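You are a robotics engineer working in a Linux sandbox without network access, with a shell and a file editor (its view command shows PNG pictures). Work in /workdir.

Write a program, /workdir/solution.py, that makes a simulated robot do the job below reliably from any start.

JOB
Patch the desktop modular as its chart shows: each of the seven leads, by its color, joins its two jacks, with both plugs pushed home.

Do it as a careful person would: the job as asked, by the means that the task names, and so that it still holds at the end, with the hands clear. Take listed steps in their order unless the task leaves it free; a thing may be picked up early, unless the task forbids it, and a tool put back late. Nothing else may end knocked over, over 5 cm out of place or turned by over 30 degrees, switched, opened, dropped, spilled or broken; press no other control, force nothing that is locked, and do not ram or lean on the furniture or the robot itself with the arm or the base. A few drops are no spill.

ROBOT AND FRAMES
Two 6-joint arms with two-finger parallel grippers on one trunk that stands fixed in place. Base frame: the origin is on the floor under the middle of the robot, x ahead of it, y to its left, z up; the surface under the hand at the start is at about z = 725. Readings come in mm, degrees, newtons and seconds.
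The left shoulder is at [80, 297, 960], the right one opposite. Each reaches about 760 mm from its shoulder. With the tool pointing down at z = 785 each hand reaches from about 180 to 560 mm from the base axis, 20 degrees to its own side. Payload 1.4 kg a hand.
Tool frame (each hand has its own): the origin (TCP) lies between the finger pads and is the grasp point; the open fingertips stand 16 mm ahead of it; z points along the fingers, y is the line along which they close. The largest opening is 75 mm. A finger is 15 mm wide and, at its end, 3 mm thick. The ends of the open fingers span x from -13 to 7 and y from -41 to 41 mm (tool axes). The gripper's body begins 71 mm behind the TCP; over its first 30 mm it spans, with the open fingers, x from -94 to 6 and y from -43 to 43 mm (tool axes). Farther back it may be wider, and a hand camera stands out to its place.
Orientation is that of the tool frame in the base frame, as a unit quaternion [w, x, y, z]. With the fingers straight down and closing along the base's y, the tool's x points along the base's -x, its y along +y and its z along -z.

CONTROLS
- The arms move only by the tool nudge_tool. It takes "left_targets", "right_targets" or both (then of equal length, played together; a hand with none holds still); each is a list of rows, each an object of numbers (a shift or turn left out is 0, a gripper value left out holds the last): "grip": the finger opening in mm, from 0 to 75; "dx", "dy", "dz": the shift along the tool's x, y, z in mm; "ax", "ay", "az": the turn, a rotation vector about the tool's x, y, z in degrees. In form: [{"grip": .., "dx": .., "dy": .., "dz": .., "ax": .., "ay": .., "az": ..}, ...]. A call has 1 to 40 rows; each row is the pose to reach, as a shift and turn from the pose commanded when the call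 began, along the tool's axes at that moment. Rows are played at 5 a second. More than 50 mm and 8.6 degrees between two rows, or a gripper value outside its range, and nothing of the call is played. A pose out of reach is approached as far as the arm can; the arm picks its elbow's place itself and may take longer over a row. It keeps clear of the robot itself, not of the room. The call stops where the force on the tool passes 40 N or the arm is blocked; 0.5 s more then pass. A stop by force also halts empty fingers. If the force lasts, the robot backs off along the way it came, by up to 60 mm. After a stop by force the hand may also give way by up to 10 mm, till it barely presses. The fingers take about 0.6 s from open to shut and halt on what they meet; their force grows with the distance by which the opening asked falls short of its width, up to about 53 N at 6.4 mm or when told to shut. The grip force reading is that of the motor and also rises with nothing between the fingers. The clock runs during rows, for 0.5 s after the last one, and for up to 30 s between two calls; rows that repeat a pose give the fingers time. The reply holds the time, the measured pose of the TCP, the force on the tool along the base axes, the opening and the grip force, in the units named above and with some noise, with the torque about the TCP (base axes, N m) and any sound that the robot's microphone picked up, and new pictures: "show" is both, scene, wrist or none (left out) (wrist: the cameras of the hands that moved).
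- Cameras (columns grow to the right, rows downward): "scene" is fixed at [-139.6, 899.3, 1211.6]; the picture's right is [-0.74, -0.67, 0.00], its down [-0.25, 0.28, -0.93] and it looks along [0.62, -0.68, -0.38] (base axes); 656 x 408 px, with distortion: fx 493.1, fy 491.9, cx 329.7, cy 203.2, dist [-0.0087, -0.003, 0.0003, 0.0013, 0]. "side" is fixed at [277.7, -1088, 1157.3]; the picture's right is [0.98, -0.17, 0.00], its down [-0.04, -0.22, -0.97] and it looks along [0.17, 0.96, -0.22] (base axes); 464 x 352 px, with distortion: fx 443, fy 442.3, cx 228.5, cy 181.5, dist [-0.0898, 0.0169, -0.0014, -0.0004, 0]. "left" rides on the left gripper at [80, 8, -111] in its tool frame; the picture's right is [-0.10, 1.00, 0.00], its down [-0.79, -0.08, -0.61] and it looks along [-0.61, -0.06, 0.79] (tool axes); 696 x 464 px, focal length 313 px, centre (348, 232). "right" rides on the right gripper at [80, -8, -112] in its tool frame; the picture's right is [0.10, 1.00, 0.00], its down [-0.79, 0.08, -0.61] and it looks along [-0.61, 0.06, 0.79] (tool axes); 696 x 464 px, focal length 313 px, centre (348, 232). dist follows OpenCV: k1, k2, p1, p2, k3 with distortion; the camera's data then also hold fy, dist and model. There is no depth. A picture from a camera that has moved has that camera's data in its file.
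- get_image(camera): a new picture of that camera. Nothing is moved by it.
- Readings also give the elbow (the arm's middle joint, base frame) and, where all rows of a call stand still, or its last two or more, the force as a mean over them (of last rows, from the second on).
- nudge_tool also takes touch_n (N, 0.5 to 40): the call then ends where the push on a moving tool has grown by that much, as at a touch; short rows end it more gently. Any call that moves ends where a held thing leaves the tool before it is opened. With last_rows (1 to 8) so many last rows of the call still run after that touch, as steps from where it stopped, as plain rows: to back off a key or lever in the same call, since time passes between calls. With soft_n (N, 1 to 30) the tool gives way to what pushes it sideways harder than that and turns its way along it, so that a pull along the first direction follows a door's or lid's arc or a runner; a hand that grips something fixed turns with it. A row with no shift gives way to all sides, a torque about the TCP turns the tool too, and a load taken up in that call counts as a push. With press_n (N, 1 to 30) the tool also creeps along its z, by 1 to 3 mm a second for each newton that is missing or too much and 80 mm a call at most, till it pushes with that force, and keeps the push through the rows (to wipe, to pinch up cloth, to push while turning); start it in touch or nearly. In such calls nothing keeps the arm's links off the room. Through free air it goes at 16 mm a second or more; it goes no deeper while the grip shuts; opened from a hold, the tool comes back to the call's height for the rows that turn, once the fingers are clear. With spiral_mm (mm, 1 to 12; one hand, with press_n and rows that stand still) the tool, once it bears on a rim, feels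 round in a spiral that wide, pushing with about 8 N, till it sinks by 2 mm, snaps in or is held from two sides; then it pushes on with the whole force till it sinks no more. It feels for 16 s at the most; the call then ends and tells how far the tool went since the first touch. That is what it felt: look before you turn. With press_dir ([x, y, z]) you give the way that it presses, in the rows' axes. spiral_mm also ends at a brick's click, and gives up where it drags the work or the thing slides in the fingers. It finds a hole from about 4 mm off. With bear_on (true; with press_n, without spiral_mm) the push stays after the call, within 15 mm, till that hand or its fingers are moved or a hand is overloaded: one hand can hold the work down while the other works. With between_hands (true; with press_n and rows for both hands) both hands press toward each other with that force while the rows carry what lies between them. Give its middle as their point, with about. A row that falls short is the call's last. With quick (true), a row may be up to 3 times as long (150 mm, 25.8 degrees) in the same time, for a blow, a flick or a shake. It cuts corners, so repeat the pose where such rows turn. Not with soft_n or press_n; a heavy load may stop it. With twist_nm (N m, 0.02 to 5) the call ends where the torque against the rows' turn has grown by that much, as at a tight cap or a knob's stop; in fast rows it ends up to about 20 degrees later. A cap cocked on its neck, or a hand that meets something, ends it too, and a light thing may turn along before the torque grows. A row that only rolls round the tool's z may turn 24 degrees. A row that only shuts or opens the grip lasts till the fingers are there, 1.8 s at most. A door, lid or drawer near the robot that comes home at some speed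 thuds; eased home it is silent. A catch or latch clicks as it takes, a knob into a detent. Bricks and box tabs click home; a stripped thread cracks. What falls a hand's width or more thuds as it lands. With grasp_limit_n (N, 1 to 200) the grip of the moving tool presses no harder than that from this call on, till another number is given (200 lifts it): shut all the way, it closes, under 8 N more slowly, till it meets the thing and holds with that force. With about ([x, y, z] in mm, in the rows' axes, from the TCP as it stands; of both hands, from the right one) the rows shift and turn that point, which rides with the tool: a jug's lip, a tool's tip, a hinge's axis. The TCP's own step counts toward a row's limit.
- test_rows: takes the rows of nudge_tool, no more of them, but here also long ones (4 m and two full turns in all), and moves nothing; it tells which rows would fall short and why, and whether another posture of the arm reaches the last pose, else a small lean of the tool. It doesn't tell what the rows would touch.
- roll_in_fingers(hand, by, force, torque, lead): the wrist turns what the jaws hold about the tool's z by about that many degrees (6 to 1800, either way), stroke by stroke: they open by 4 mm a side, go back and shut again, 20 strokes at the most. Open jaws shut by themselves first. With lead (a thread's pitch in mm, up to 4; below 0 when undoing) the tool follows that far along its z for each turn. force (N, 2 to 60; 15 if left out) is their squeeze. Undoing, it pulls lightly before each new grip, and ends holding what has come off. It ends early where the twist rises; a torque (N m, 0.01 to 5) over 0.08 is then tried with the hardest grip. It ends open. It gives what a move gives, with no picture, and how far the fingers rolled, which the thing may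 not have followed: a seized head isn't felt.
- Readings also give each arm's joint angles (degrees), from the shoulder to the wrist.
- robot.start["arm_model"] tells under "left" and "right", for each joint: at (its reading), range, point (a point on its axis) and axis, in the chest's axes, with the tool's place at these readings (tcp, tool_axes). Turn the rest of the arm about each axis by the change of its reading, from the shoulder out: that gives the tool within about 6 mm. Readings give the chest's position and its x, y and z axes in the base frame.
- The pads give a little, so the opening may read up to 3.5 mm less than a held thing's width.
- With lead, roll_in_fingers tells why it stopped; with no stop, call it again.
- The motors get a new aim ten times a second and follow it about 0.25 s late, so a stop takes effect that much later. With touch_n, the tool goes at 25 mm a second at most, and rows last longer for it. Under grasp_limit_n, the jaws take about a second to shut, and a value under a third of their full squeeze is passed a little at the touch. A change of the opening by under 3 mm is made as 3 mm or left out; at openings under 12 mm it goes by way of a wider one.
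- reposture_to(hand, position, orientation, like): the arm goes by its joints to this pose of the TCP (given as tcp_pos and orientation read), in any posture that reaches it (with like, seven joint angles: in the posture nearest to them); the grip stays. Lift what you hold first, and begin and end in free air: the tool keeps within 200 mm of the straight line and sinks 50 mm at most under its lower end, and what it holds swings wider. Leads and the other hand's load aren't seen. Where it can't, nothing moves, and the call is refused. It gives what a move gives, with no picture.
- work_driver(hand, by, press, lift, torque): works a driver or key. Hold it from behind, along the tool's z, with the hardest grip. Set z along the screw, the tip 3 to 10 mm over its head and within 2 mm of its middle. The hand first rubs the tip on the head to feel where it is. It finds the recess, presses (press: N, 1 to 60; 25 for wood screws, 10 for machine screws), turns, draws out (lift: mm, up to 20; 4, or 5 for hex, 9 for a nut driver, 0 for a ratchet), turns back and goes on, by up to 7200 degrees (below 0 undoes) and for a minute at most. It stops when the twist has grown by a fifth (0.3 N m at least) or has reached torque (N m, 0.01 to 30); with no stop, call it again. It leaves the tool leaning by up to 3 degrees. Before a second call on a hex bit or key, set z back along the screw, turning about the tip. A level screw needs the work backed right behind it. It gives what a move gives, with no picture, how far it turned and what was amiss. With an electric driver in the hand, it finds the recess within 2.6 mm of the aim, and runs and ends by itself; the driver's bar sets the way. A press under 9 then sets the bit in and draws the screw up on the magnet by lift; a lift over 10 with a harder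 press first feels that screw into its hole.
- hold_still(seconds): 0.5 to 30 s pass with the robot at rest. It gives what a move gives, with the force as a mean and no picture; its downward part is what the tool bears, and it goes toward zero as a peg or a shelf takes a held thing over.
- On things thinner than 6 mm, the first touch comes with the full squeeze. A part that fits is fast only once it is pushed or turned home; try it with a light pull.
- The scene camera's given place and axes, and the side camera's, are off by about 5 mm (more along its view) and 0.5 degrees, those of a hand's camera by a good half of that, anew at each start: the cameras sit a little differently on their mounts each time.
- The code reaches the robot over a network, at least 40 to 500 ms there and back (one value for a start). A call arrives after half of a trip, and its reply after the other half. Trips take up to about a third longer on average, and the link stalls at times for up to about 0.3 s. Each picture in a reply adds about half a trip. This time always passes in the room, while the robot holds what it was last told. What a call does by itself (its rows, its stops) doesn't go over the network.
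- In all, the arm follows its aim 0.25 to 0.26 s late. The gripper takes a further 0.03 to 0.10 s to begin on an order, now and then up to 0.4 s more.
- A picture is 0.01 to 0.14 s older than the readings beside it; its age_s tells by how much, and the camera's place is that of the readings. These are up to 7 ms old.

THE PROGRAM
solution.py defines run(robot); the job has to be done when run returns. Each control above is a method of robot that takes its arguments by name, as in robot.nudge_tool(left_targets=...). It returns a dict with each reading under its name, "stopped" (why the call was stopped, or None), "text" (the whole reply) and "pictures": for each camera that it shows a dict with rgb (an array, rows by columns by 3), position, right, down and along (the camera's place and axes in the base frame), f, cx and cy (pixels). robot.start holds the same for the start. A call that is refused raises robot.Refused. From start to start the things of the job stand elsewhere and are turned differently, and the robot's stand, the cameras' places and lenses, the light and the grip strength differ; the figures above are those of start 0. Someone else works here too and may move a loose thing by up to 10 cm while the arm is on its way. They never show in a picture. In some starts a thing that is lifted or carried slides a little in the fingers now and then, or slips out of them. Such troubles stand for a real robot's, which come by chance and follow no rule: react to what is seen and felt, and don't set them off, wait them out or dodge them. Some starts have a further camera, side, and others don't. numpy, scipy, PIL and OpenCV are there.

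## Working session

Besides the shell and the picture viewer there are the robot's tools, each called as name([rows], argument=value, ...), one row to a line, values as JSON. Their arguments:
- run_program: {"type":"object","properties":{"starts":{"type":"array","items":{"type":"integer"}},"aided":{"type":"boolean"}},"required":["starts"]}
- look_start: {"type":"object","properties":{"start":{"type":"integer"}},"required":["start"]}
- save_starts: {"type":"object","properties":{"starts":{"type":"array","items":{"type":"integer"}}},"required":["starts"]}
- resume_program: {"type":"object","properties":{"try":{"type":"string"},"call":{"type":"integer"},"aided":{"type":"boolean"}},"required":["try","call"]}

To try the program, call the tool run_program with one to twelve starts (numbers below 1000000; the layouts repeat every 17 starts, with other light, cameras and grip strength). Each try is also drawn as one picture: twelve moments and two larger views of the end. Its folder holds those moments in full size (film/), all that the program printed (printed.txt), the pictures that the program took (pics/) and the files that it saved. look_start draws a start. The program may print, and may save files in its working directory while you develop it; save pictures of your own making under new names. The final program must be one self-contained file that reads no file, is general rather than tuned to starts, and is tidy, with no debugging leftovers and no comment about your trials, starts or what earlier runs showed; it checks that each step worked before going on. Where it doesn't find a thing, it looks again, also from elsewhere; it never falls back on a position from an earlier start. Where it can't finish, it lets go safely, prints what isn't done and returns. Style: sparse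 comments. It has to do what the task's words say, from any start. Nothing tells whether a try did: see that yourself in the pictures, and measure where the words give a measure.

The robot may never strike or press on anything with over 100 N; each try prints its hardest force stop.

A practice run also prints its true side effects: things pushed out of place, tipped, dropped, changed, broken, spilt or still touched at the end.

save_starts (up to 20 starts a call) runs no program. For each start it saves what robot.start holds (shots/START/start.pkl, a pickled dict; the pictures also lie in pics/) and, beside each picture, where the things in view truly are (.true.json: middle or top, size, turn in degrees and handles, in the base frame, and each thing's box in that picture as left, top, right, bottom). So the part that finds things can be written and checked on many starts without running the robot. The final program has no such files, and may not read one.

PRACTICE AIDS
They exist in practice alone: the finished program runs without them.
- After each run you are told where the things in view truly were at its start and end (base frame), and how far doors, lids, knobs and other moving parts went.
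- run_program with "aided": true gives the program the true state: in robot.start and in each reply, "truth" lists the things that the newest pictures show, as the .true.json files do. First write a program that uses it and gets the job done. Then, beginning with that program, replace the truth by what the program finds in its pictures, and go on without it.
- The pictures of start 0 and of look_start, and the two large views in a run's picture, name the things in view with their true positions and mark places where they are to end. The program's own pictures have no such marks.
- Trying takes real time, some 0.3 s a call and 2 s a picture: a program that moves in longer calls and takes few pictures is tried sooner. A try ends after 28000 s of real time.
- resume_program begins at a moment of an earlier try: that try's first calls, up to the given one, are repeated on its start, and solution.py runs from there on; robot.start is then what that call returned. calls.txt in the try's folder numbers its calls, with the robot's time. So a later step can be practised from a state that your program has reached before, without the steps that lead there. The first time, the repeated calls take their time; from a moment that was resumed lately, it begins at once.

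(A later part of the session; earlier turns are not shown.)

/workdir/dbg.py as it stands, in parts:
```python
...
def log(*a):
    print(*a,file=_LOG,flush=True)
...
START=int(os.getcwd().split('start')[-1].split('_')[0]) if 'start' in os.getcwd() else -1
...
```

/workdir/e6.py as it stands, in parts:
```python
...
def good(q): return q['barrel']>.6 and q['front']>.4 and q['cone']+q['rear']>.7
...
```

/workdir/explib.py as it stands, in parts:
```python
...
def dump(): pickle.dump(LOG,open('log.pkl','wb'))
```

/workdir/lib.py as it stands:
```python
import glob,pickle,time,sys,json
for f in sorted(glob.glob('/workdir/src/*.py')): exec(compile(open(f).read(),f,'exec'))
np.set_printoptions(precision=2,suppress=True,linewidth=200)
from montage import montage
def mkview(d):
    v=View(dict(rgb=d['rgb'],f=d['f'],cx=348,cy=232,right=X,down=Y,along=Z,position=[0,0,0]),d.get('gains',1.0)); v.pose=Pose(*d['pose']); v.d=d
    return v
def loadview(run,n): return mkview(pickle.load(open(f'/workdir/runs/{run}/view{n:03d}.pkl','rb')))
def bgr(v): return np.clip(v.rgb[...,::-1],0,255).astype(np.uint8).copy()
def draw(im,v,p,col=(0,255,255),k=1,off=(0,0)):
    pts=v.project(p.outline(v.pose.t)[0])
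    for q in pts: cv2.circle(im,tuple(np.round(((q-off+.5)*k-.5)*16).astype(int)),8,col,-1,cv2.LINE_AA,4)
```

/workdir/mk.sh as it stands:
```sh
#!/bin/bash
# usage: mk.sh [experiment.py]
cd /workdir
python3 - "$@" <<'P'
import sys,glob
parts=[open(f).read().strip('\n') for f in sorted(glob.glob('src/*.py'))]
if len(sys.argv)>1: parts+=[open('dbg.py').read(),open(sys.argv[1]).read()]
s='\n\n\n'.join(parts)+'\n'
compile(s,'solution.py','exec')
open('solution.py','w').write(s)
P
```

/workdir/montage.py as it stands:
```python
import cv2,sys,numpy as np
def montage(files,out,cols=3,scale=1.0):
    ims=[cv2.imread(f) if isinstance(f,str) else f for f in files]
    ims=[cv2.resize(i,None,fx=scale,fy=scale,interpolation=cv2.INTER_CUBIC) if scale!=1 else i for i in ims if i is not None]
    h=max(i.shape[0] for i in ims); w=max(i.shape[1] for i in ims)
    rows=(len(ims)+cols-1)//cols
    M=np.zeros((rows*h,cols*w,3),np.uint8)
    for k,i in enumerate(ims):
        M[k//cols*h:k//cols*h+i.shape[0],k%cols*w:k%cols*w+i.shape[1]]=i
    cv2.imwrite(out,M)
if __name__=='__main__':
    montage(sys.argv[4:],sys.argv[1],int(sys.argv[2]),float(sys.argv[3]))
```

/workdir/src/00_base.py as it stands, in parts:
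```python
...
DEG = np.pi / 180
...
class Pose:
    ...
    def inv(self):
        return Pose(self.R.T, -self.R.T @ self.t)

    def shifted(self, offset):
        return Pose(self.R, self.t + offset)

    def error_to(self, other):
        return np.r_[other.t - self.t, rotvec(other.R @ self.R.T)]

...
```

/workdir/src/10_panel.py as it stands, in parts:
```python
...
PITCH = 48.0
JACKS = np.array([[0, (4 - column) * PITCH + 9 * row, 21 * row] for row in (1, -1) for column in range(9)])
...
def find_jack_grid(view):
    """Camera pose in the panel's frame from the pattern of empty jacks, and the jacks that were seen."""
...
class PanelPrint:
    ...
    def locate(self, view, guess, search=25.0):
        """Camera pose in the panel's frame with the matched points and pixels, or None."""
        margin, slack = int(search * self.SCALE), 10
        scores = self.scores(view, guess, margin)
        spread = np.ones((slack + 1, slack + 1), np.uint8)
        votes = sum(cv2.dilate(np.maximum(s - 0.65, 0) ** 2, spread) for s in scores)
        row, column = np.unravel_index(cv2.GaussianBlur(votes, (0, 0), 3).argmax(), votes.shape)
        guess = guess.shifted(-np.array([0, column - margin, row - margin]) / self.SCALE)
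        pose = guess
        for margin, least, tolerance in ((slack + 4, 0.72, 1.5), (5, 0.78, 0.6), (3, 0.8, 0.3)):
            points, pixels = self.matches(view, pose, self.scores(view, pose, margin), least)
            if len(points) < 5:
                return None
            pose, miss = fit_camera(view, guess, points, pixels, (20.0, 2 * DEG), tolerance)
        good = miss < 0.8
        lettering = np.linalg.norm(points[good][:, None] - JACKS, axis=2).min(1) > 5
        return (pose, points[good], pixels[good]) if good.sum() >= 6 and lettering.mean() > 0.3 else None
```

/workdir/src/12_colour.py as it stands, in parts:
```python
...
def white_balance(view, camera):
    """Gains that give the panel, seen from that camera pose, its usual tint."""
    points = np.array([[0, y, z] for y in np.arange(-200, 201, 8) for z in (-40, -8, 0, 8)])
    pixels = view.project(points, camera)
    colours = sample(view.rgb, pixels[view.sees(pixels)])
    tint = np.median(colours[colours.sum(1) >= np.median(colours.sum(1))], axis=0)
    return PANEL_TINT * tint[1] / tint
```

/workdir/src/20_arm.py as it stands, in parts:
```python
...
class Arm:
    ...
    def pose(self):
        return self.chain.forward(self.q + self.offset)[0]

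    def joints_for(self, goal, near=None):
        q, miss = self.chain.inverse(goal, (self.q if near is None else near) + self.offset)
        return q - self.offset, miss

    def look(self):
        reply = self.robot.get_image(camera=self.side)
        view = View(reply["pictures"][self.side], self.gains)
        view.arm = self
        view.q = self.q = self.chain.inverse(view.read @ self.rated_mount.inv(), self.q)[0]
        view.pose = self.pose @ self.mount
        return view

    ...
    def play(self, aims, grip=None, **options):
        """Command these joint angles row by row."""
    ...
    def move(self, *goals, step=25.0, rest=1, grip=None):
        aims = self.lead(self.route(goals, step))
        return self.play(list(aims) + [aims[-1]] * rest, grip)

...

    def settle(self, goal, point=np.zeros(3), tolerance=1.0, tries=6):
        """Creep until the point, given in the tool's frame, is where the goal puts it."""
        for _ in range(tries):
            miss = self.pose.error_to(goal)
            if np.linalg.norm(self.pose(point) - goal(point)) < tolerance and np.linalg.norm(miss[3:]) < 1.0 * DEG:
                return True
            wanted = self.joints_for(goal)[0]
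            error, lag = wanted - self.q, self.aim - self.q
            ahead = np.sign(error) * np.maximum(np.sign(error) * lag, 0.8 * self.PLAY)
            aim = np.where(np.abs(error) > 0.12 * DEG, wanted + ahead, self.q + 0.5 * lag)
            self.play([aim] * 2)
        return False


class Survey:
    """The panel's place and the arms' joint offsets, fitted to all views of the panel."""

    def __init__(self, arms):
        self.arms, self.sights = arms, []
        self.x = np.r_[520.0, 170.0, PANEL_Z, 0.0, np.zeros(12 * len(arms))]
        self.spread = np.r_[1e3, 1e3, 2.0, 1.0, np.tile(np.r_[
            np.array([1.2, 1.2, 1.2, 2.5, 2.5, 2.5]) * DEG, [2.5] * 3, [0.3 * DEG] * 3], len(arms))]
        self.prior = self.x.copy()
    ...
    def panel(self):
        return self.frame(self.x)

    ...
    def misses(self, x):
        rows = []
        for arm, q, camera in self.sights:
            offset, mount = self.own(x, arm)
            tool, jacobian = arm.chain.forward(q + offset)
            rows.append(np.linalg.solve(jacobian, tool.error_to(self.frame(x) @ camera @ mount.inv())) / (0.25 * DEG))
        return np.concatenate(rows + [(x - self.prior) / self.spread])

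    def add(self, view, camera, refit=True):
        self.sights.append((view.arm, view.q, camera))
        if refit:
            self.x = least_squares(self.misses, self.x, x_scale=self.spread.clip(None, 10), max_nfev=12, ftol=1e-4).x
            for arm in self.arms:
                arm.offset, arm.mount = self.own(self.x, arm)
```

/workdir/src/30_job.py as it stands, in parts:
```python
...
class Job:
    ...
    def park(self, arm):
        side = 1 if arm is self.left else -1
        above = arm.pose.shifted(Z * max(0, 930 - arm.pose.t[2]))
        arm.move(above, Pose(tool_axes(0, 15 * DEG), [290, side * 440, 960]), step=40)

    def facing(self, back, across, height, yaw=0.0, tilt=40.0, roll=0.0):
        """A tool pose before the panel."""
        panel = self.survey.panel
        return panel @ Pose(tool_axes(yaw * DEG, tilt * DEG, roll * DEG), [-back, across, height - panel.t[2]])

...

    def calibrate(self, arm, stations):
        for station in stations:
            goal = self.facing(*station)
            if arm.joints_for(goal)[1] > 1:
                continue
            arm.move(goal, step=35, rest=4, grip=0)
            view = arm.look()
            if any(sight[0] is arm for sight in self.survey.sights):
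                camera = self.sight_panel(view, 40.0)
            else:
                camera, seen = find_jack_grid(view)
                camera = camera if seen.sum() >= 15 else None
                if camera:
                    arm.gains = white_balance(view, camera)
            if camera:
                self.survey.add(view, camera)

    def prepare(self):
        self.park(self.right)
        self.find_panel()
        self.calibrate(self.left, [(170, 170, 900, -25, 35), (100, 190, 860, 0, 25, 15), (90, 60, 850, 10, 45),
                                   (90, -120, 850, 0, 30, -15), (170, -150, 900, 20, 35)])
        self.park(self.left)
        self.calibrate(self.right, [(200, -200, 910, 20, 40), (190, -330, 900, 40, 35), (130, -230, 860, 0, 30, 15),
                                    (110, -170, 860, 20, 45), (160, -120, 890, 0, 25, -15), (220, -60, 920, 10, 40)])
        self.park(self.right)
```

```bash
cd /workdir
python3 - <<'E'
from lib import *
ims=[]
for r,n in [('007_start0',n) for n in (16,18,23,25,30,32)]+[('007_start4',n) for n in (15,17,22,24,29,31)]:
    v=loadview(r,n); im=bgr(v)[140:250,300:400].copy(); ims.append((255*(im/255)**.7).astype(np.uint8))
montage(ims,'v/a.png',6,3)
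E
```

```text
(no output)
```

View /workdir/v/a.png

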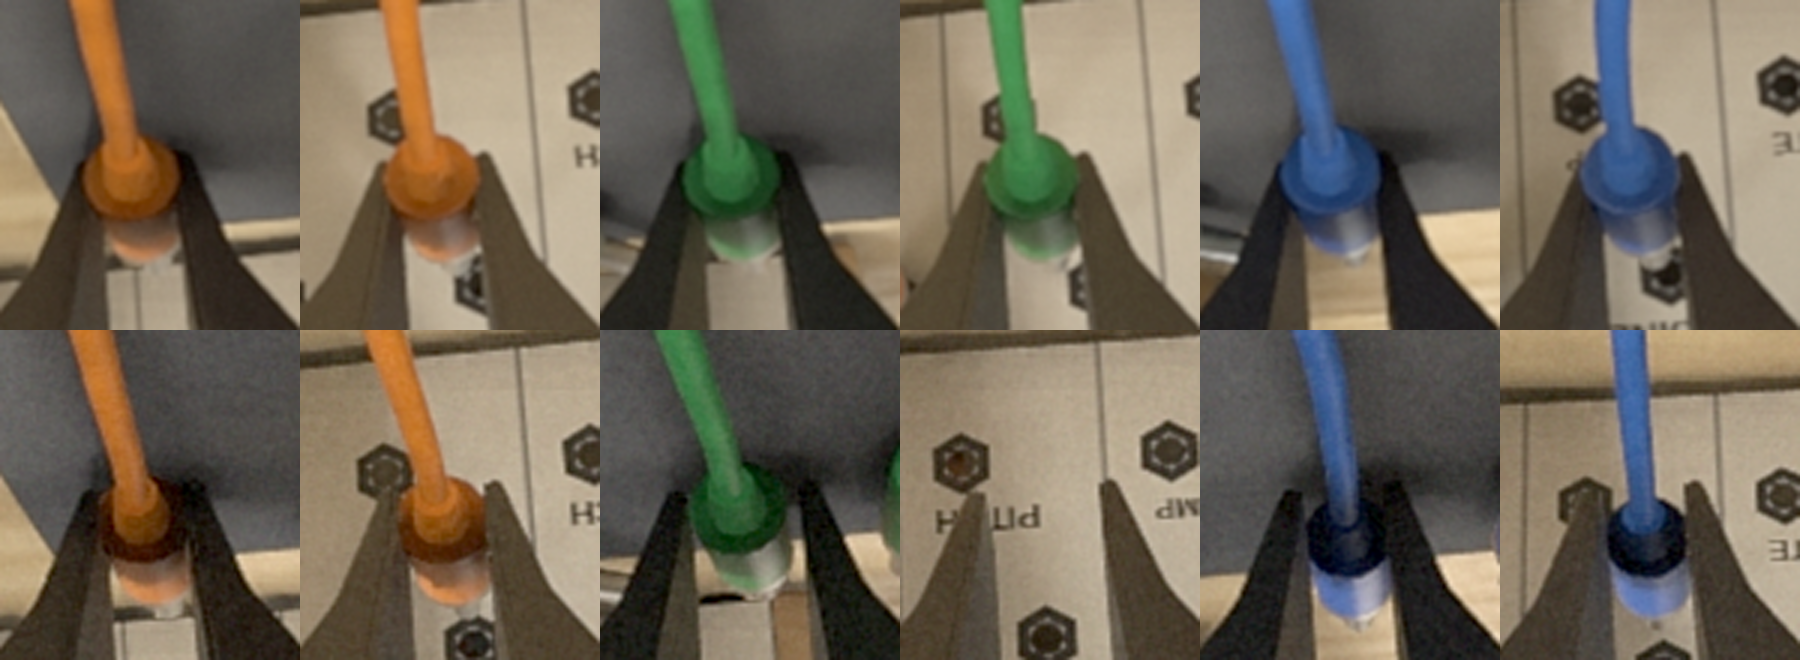

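```bash
cd /workdir && python3 - <<'E'
s=open('src/20_arm.py').read()
a=s.index('    def settle(self'); b=s.index('class Survey')
s=s[:a]+'''    def creep(self, goal):
        """One small step to the goal, with each joint led by the lag that it has shown."""
        wanted = self.joints_for(goal)[0]
        error, lag = wanted - self.q, self.aim - self.q
        way = np.sign(error)
        engaged = way * lag > 0.5 * self.PLAY
        ahead = way * np.where(engaged, np.minimum(way * lag, 1.7 * self.PLAY), 0.8 * self.PLAY)
        moves = np.abs(error) > np.where(engaged, 0.03, 0.15) * DEG
        return self.play([np.where(moves, wanted + ahead, self.q + np.clip(lag, -0.7 * self.PLAY, 0.7 * self.PLAY))] * 2)

    def settle(self, goal, point=np.zeros(3), tolerance=1.0, tries=6):
        """Creep until the point, given in the tool's frame, is where the goal puts it."""
        for attempt in range(tries + 1):
            turned = np.linalg.norm(self.pose.error_to(goal)[3:])
            if np.linalg.norm(self.pose(point) - goal(point)) < tolerance and turned < 1.5 * DEG:
                return True
            if attempt == tries or not self.creep(goal):
                return False


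'''+s[b:]
open('src/20_arm.py','w').write(s)
s=open('src/10_panel.py').read()
a=s.index("        good = miss < 0.8")
s=s[:a]+'''        good = miss < 0.8
        lettering = good & (np.linalg.norm(points[:, None] - JACKS, axis=2).min(1) > 5)
        return (pose, lettering.sum()) if good.sum() >= 6 and lettering.sum() > 0.3 * good.sum() else None
'''
s=s.replace('"""Camera pose in the panel\'s frame with the matched points and pixels, or None."""','"""Camera pose in the panel\'s frame and the number of letterings that confirm it, or None."""')
open('src/10_panel.py','w').write(s)
s=open('src/30_job.py').read()
a=s.index("    def calibrate(self"); b=s.index("    def prepare")
s=s[:a]+'''    def calibrate(self, arm, stations):
        views = []
        for station in stations:
            goal = self.facing(*station)
            if arm.joints_for(goal)[1] > 1:
                continue
            arm.move(goal, step=35, rest=4, grip=75)
            view = arm.look()
            views.append(view)
            known = sum(sight[0] is arm for sight in self.survey.sights)
            guess = self.survey.panel.inv() @ view.pose if known else find_jack_grid(view)[0]
            if guess is None:
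                continue
            found = [self.print.locate(view, guess.shifted(Y * PITCH * shift)) for shift in (0, 1, -1)]
            log('cal', view.n, station, [f and int(f[1]) for f in found])  #D
            if any(found):
                camera = max(filter(None, found), key=lambda match: match[1])[0]
                self.survey.add(view, camera)
                if not known:
                    arm.gains = white_balance(view, camera)
        return views

'''+s[b:]
open('src/30_job.py','w').write(s)
s=open('mk.sh').read()
s=s.replace("compile(s,","if len(sys.argv)==1: s=''.join(l for l in s.splitlines(True) if not l.rstrip().endswith('#D'))\ncompile(s,")
open('mk.sh','w').write(s)
E
echo 'def log(*a): print(*a)' >> lib.py
cat > e7.py <<'E'
def run(robot):
    J=Job(robot); J.prepare(); S=J.survey
    pickle.dump(dict(x=S.x,mounts=[(a.rated_mount.R,a.rated_mount.t,a.mount.R,a.mount.t) for a in J.arms]),open('cal.pkl','wb'))
    log('x',S.x[:3],S.x[3]/DEG,'L',S.x[4:10]/DEG,S.x[10:13],'R',S.x[16:22]/DEG,S.x[22:25],'rms',np.std(S.misses(S.x)[:6*len(S.sights)])*.25)
    table=S.panel.t[2]-55
    for A,y in ((J.left,20),(J.right,-90)):
        A.move(J.facing(140,y,860,0,35),J.facing(140,y,table+35,0,35),rest=2,grip=30)
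        for h in (30,26,23,21,19,17,15,13,11):
            G=J.facing(140+(30-h)*.2,y,table+h,0,35); A.creep(G); e=A.pose.error_to(G)
            log('touch',A.side,h,round(A.pose.t[2]-table,1),round(A.pose([5,0,16])[2]-table,1),e[:3],A.force)
            if A.pose.t[2]-G.t[2]>3: break
        A.move(J.facing(140,y,860,0,35))
        if A is J.left and START in (0,1,2,3):
          for tilt,z in ((30,767),(35,767),(25,809)):
            A.move(J.facing(70,15,z+30,0,tilt),J.facing(55,15,z,0,tilt),rest=2,grip=14)
            for b in range(51,14,-3):
                G=J.facing(b,15,z,0,tilt); A.creep(G); p=S.panel.inv()(A.pose.t)
                log('edge',tilt,z,b,p,A.force)
                if p[0]+b<-5: break
          A.move(J.facing(70,15,860,0,35))
        J.park(A)
E
./mk.sh e7.py
```

```text
(no output)
```

run_program(starts=[0,1,2,3,4,7,11,16])

```text
start 0: the program ran to its end; ended at 144 s after 86 calls; force stops 0; side effects: none; picture: runs/008_start0/film.png
truly, at the start (base frame, mm): red synth lead middle [333.0, 568.0, 740.0]; red synth plug middle [457.0, 582.0, 744.0], turned -92.0 degrees; red synth plug middle [456.0, 545.0, 744.0], turned -92.0 degrees; orange synth lead middle [326.0, 346.0, 740.0]; orange synth plug middle [450.0, 360.0, 744.0], turned -92.0 degrees; orange synth plug middle [449.0, 324.0, 744.0], turned -92.0 degrees; yellow synth lead middle [338.0, -194.0, 740.0]; yellow synth plug middle [462.0, -176.0, 744.0], turned -90.0 degrees; yellow synth plug middle [462.0, -213.0, 744.0], turned -90.0 degrees; green synth lead middle [328.0, 420.0, 740.0]; green synth plug middle [452.0, 434.0, 744.0], turned -92.0 degrees; green synth plug middle [451.0, 397.0, 744.0], turned -92.0 degrees; blue synth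 lead middle [330.0, 493.0, 740.0]; blue synth plug middle [455.0, 508.0, 744.0], turned -92.0 degrees; blue synth plug middle [453.0, 471.0, 744.0], turned -92.0 degrees; purple synth lead middle [338.0, -46.0, 740.0]
truly, at the end (base frame, mm): red synth lead middle [333.0, 568.0, 740.0]; red synth plug middle [457.0, 582.0, 744.0], turned -92.0 degrees; red synth plug middle [456.0, 545.0, 744.0], turned -92.0 degrees; orange synth lead middle [326.0, 346.0, 740.0]; orange synth plug middle [450.0, 360.0, 744.0], turned -92.0 degrees; orange synth plug middle [449.0, 324.0, 744.0], turned -92.0 degrees; yellow synth lead middle [338.0, -194.0, 740.0]; yellow synth plug middle [462.0, -176.0, 744.0], turned -90.0 degrees; yellow synth plug middle [462.0, -213.0, 744.0], turned -90.0 degrees; green synth lead middle [328.0, 420.0, 740.0]; green synth plug middle [452.0, 434.0, 744.0], turned -92.0 degrees; green synth plug middle [451.0, 397.0, 744.0], turned -92.0 degrees; blue synth lead middle [330.0, 493.0, 740.0]; blue synth plug middle [455.0, 508.0, 744.0], turned -92.0 degrees; blue synth plug middle [453.0, 471.0, 744.0], turned -92.0 degrees; purple synth lead middle [338.0, -46.0, 740.0]

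start 1: the program ran to its end; ended at 146 s after 88 calls; force stops 0; side effects: none; picture: runs/008_start1/film.png
truly, at the start (base frame, mm): red synth lead middle [269.0, 583.0, 740.0]; red synth plug middle [393.0, 602.0, 744.0], turned -90.0 degrees; red synth plug middle [393.0, 565.0, 744.0], turned -90.0 degrees; orange synth lead middle [268.0, 361.0, 740.0]; orange synth plug middle [392.0, 380.0, 744.0], turned -90.0 degrees; orange synth plug middle [392.0, 343.0, 744.0], turned -90.0 degrees; yellow synth lead middle [288.0, -194.0, 740.0]; yellow synth plug middle [412.0, -176.0, 744.0], turned -90.0 degrees; yellow synth plug middle [412.0, -212.0, 744.0], turned -90.0 degrees; green synth lead middle [268.0, 435.0, 740.0]; green synth plug middle [392.0, 454.0, 744.0], turned -90.0 degrees; green synth plug middle [392.0, 417.0, 744.0], turned -90.0 degrees; blue synth lead middle [269.0, 509.0, 740.0]; blue synth plug middle [393.0, 528.0, 744.0], turned -90.0 degrees; blue synth plug middle [393.0, 491.0, 744.0], turned -90.0 degrees; purple synth lead middle [288.0, -46.0, 740.0]
truly, at the end (base frame, mm): red synth lead middle [269.0, 583.0, 740.0]; red synth plug middle [393.0, 602.0, 744.0], turned -90.0 degrees; red synth plug middle [393.0, 565.0, 744.0], turned -90.0 degrees; orange synth lead middle [268.0, 361.0, 740.0]; orange synth plug middle [392.0, 380.0, 744.0], turned -90.0 degrees; orange synth plug middle [392.0, 343.0, 744.0], turned -90.0 degrees; yellow synth lead middle [288.0, -194.0, 740.0]; yellow synth plug middle [412.0, -176.0, 744.0], turned -90.0 degrees; yellow synth plug middle [412.0, -212.0, 744.0], turned -90.0 degrees; green synth lead middle [268.0, 435.0, 740.0]; green synth plug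 middle [392.0, 454.0, 744.0], turned -90.0 degrees; green synth plug middle [392.0, 417.0, 744.0], turned -90.0 degrees; blue synth lead middle [269.0, 509.0, 740.0]; blue synth plug middle [393.0, 528.0, 744.0], turned -90.0 degrees; blue synth plug middle [393.0, 491.0, 744.0], turned -90.0 degrees; purple synth lead middle [288.0, -46.0, 740.0]

start 2: the program ran to its end; ended at 136 s after 90 calls; force stops 0; side effects: none; picture: runs/008_start2/film.png
truly, at the start (base frame, mm): red synth lead middle [328.0, 579.0, 740.0]; red synth plug middle [452.0, 592.0, 744.0], turned -93.0 degrees; red synth plug middle [450.0, 555.0, 744.0], turned -93.0 degrees; orange synth lead middle [317.0, 357.0, 740.0]; orange synth plug middle [442.0, 370.0, 744.0], turned -93.0 degrees; orange synth plug middle [440.0, 333.0, 744.0], turned -93.0 degrees; yellow synth lead middle [325.0, -188.0, 740.0]; yellow synth plug middle [448.0, -164.0, 744.0], turned -87.0 degrees; yellow synth plug middle [449.0, -201.0, 744.0], turned -87.0 degrees; green synth lead middle [320.0, 431.0, 740.0]; green synth plug middle [445.0, 444.0, 744.0], turned -93.0 degrees; green synth plug middle [443.0, 407.0, 744.0], turned -93.0 degrees; blue synth lead middle [324.0, 505.0, 740.0]; blue synth plug middle [449.0, 518.0, 744.0], turned -93.0 degrees; blue synth plug middle [447.0, 481.0, 744.0], turned -93.0 degrees; purple synth lead middle [318.0, -41.0, 740.0]
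truly, at the end (base frame, mm): red synth lead middle [328.0, 579.0, 740.0]; red synth plug middle [452.0, 592.0, 744.0], turned -93.0 degrees; red synth plug middle [450.0, 555.0, 744.0], turned -93.0 degrees; orange synth lead middle [317.0, 357.0, 740.0]; orange synth plug middle [442.0, 370.0, 744.0], turned -93.0 degrees; orange synth plug middle [440.0, 333.0, 744.0], turned -93.0 degrees; yellow synth lead middle [325.0, -188.0, 740.0]; yellow synth plug middle [448.0, -164.0, 744.0], turned -87.0 degrees; yellow synth plug middle [449.0, -201.0, 744.0], turned -87.0 degrees; green synth lead middle [320.0, 431.0, 740.0]; green synth plug middle [445.0, 444.0, 744.0], turned -93.0 degrees; green synth plug middle [443.0, 407.0, 744.0], turned -93.0 degrees; blue synth lead middle [324.0, 505.0, 740.0]; blue synth plug middle [449.0, 518.0, 744.0], turned -93.0 degrees; blue synth plug middle [447.0, 481.0, 744.0], turned -93.0 degrees; purple synth lead middle [318.0, -41.0, 740.0]

start 3: the program ran to its end; ended at 149 s after 84 calls; force stops 0; side effects: pb three board is still touched; picture: runs/008_start3/film.png
truly, at the start (base frame, mm): red synth lead middle [270.0, 649.0, 740.0]; red synth plug middle [393.0, 673.0, 744.0], turned -87.0 degrees; red synth plug middle [395.0, 636.0, 744.0], turned -87.0 degrees; orange synth lead middle [281.0, 427.0, 740.0]; orange synth plug middle [404.0, 452.0, 744.0], turned -87.0 degrees; orange synth plug middle [406.0, 415.0, 744.0], turned -87.0 degrees; yellow synth lead middle [281.0, -85.0, 740.0]; yellow synth plug middle [405.0, -62.0, 744.0], turned -88.0 degrees; yellow synth plug middle [406.0, -99.0, 744.0], turned -88.0 degrees; green synth lead middle [277.0, 501.0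, 740.0]; green synth plug middle [400.0, 525.0, 744.0], turned -87.0 degrees; green synth plug middle [402.0, 489.0, 744.0], turned -87.0 degrees; blue synth lead middle [274.0, 575.0, 740.0]; blue synth plug middle [397.0, 600.0, 744.0], turned -87.0 degrees; blue synth plug middle [398.0, 563.0, 744.0], turned -87.0 degrees; purple synth lead middle [276.0, 63.0, 740.0]
truly, at the end (base frame, mm): red synth lead middle [270.0, 649.0, 740.0]; red synth plug middle [393.0, 673.0, 744.0], turned -87.0 degrees; red synth plug middle [395.0, 636.0, 744.0], turned -87.0 degrees; orange synth lead middle [281.0, 427.0, 740.0]; orange synth plug middle [404.0, 452.0, 744.0], turned -87.0 degrees; orange synth plug middle [406.0, 415.0, 744.0], turned -87.0 degrees; yellow synth lead middle [281.0, -85.0, 740.0]; yellow synth plug middle [405.0, -62.0, 744.0], turned -88.0 degrees; yellow synth plug middle [406.0, -99.0, 744.0], turned -88.0 degrees; green synth lead middle [277.0, 501.0, 740.0]; green synth plug middle [400.0, 525.0, 744.0], turned -87.0 degrees; green synth plug middle [402.0, 489.0, 744.0], turned -87.0 degrees; blue synth lead middle [274.0, 575.0, 740.0]; blue synth plug middle [397.0, 600.0, 744.0], turned -87.0 degrees; blue synth plug middle [398.0, 563.0, 744.0], turned -87.0 degrees; purple synth lead middle [276.0, 63.0, 740.0]

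start 4: the program ran to its end; ended at 102 s after 54 calls; force stops 0; side effects: none; picture: runs/008_start4/film.png
truly, at the start (base frame, mm): red synth lead middle [281.0, 563.0, 740.0]; red synth plug middle [405.0, 577.0, 744.0], turned -92.0 degrees; red synth plug middle [403.0, 540.0, 744.0], turned -92.0 degrees; orange synth lead middle [271.0, 341.0, 740.0]; orange synth plug middle [396.0, 355.0, 744.0], turned -92.0 degrees; orange synth plug middle [395.0, 318.0, 744.0], turned -92.0 degrees; yellow synth lead middle [282.0, -196.0, 740.0]; yellow synth plug middle [406.0, -179.0, 744.0], turned -91.0 degrees; yellow synth plug middle [405.0, -216.0, 744.0], turned -91.0 degrees; green synth lead middle [274.0, 415.0, 740.0]; green synth plug middle [399.0, 429.0, 744.0], turned -92.0 degrees; green synth plug middle [397.0, 392.0, 744.0], turned -92.0 degrees; blue synth lead middle [278.0, 489.0, 740.0]; blue synth plug middle [402.0, 503.0, 744.0], turned -92.0 degrees; blue synth plug middle [400.0, 466.0, 744.0], turned -92.0 degrees; purple synth lead middle [284.0, -48.0, 740.0]
truly, at the end (base frame, mm): red synth lead middle [281.0, 563.0, 740.0]; red synth plug middle [405.0, 577.0, 744.0], turned -92.0 degrees; red synth plug middle [403.0, 540.0, 744.0], turned -92.0 degrees; orange synth lead middle [271.0, 341.0, 740.0]; orange synth plug middle [396.0, 355.0, 744.0], turned -92.0 degrees; orange synth plug middle [395.0, 318.0, 744.0], turned -92.0 degrees; yellow synth lead middle [282.0, -196.0, 740.0]; yellow synth plug middle [406.0, -179.0, 744.0], turned -91.0 degrees; yellow synth plug middle [405.0, -216.0, 744.0], turned -91.0 degrees; green synth lead middle [274.0, 415.0, 740.0]; green synth plug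 middle [399.0, 429.0, 744.0], turned -92.0 degrees; green synth plug middle [397.0, 392.0, 744.0], turned -92.0 degrees; blue synth lead middle [278.0, 489.0, 740.0]; blue synth plug middle [402.0, 503.0, 744.0], turned -92.0 degrees; blue synth plug middle [400.0, 466.0, 744.0], turned -92.0 degrees; purple synth lead middle [284.0, -48.0, 740.0]

start 7: the program ran to its end; ended at 100 s after 54 calls; force stops 0; side effects: none; picture: runs/008_start7/film.png
truly, at the start (base frame, mm): red synth lead middle [274.0, 465.0, 740.0]; red synth plug middle [398.0, 481.0, 744.0], turned -91.0 degrees; red synth plug middle [397.0, 444.0, 744.0], turned -91.0 degrees; orange synth lead middle [270.0, 243.0, 740.0]; orange synth plug middle [394.0, 259.0, 744.0], turned -91.0 degrees; orange synth plug middle [394.0, 223.0, 744.0], turned -91.0 degrees; yellow synth lead middle [288.0, -294.0, 740.0]; yellow synth plug middle [412.0, -276.0, 744.0], turned -90.0 degrees; yellow synth plug middle [412.0, -313.0, 744.0], turned -90.0 degrees; green synth lead middle [271.0, 317.0, 740.0]; green synth plug middle [396.0, 333.0, 744.0], turned -91.0 degrees; green synth plug middle [395.0, 296.0, 744.0], turned -91.0 degrees; blue synth lead middle [273.0, 391.0, 740.0]; blue synth plug middle [397.0, 408.0, 744.0], turned -91.0 degrees; blue synth plug middle [396.0, 370.0, 744.0], turned -91.0 degrees; purple synth lead middle [288.0, -146.0, 740.0]
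truly, at the end (base frame, mm): red synth lead middle [274.0, 465.0, 740.0]; red synth plug middle [398.0, 481.0, 744.0], turned -91.0 degrees; red synth plug middle [397.0, 444.0, 744.0], turned -91.0 degrees; orange synth lead middle [270.0, 243.0, 740.0]; orange synth plug middle [394.0, 259.0, 744.0], turned -91.0 degrees; orange synth plug middle [394.0, 223.0, 744.0], turned -91.0 degrees; yellow synth lead middle [288.0, -294.0, 740.0]; yellow synth plug middle [412.0, -276.0, 744.0], turned -90.0 degrees; yellow synth plug middle [412.0, -313.0, 744.0], turned -90.0 degrees; green synth lead middle [271.0, 317.0, 740.0]; green synth plug middle [396.0, 333.0, 744.0], turned -91.0 degrees; green synth plug middle [395.0, 296.0, 744.0], turned -91.0 degrees; blue synth lead middle [273.0, 391.0, 740.0]; blue synth plug middle [397.0, 408.0, 744.0], turned -91.0 degrees; blue synth plug middle [396.0, 370.0, 744.0], turned -91.0 degrees; purple synth lead middle [288.0, -146.0, 740.0]

start 11: the program ran to its end; ended at 116 s after 55 calls; force stops 0; side effects: none; picture: runs/008_start11/film.png
truly, at the start (base frame, mm): red synth lead middle [282.0, 520.0, 740.0]; red synth plug middle [406.0, 538.0, 744.0], turned -90.0 degrees; red synth plug middle [406.0, 501.0, 744.0], turned -90.0 degrees; orange synth lead middle [281.0, 298.0, 740.0]; orange synth plug middle [405.0, 315.0, 744.0], turned -90.0 degrees; orange synth plug middle [405.0, 279.0, 744.0], turned -90.0 degrees; yellow synth lead middle [274.0, -243.0, 740.0]; yellow synth plug middle [398.0, -226.0, 744.0], turned -91.0 degrees; yellow synth plug middle [398.0, -263.0, 744.0], turned -91.0 degrees; green synth lead middle [281.0, 372.0, 740.0]; green synth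 plug middle [405.0, 389.0, 744.0], turned -90.0 degrees; green synth plug middle [405.0, 353.0, 744.0], turned -90.0 degrees; blue synth lead middle [282.0, 446.0, 740.0]; blue synth plug middle [406.0, 464.0, 744.0], turned -90.0 degrees; blue synth plug middle [406.0, 427.0, 744.0], turned -90.0 degrees; purple synth lead middle [276.0, -95.0, 740.0]
truly, at the end (base frame, mm): red synth lead middle [282.0, 520.0, 740.0]; red synth plug middle [406.0, 538.0, 744.0], turned -90.0 degrees; red synth plug middle [406.0, 501.0, 744.0], turned -90.0 degrees; orange synth lead middle [281.0, 298.0, 740.0]; orange synth plug middle [405.0, 315.0, 744.0], turned -90.0 degrees; orange synth plug middle [405.0, 279.0, 744.0], turned -90.0 degrees; yellow synth lead middle [274.0, -243.0, 740.0]; yellow synth plug middle [398.0, -226.0, 744.0], turned -91.0 degrees; yellow synth plug middle [398.0, -263.0, 744.0], turned -91.0 degrees; green synth lead middle [281.0, 372.0, 740.0]; green synth plug middle [405.0, 389.0, 744.0], turned -90.0 degrees; green synth plug middle [405.0, 353.0, 744.0], turned -90.0 degrees; blue synth lead middle [282.0, 446.0, 740.0]; blue synth plug middle [406.0, 464.0, 744.0], turned -90.0 degrees; blue synth plug middle [406.0, 427.0, 744.0], turned -90.0 degrees; purple synth lead middle [276.0, -95.0, 740.0]

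start 16: the program ran to its end; ended at 101 s after 54 calls; force stops 0; side effects: none; picture: runs/008_start16/film.png
truly, at the start (base frame, mm): red synth lead middle [281.0, 467.0, 740.0]; red synth plug middle [405.0, 488.0, 744.0], turned -89.0 degrees; red synth plug middle [405.0, 450.0, 744.0], turned -89.0 degrees; orange synth lead middle [285.0, 245.0, 740.0]; orange synth plug middle [408.0, 265.0, 744.0], turned -89.0 degrees; orange synth plug middle [409.0, 229.0, 744.0], turned -89.0 degrees; yellow synth lead middle [268.0, -294.0, 740.0]; yellow synth plug middle [392.0, -273.0, 744.0], turned -89.0 degrees; yellow synth plug middle [392.0, -310.0, 744.0], turned -89.0 degrees; green synth lead middle [283.0, 319.0, 740.0]; green synth plug middle [407.0, 339.0, 744.0], turned -89.0 degrees; green synth plug middle [408.0, 303.0, 744.0], turned -89.0 degrees; blue synth lead middle [282.0, 393.0, 740.0]; blue synth plug middle [406.0, 414.0, 744.0], turned -89.0 degrees; blue synth plug middle [407.0, 376.0, 744.0], turned -89.0 degrees; purple synth lead middle [266.0, -146.0, 740.0]
truly, at the end (base frame, mm): red synth lead middle [281.0, 467.0, 740.0]; red synth plug middle [405.0, 488.0, 744.0], turned -89.0 degrees; red synth plug middle [405.0, 450.0, 744.0], turned -89.0 degrees; orange synth lead middle [285.0, 245.0, 740.0]; orange synth plug middle [408.0, 265.0, 744.0], turned -89.0 degrees; orange synth plug middle [409.0, 229.0, 744.0], turned -89.0 degrees; yellow synth lead middle [268.0, -294.0, 740.0]; yellow synth plug middle [392.0, -273.0, 744.0], turned -89.0 degrees; yellow synth plug middle [392.0, -310.0, 744.0], turned -89.0 degrees; green synth lead middle [283.0, 319.0, 740.0]; green synth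 plug middle [407.0, 339.0, 744.0], turned -89.0 degrees; green synth plug middle [408.0, 303.0, 744.0], turned -89.0 degrees; blue synth lead middle [282.0, 393.0, 740.0]; blue synth plug middle [406.0, 414.0, 744.0], turned -89.0 degrees; blue synth plug middle [407.0, 376.0, 744.0], turned -89.0 degrees; purple synth lead middle [266.0, -146.0, 740.0]
```

```bash
cd /workdir; ls; wc -l src/*; ls runs
```

```text
cal.pkl
dbg.py
e1.py
e2.py
e3.py
e4.py
e5.py
e6.py
e7.py
explib.py
kin.py
lib.py
mk.sh
mkset.py
montage.py
pics
runs
set3.pkl
shots
solution.py
src
start0
t1.py
t2.py
t3.py
t4.py
t5.py
t6.py
t7.py
v
vis0.py
  120 src/00_base.py
   36 src/05_kin.py
  125 src/10_panel.py
   27 src/12_colour.py
  156 src/15_plug.py
  153 src/20_arm.py
   79 src/30_job.py
  696 total
002_start0
003_start0
003_start1
003_start11
003_start16
003_start2
003_start3
003_start4
003_start5
003_start7
003_start8
004_start0
004_start7
005_start0
005_start16
005_start3
006_start0
006_start4
007_start0
007_start4
008_start0
008_start1
008_start11
008_start16
008_start2
008_start3
008_start4
008_start7
```

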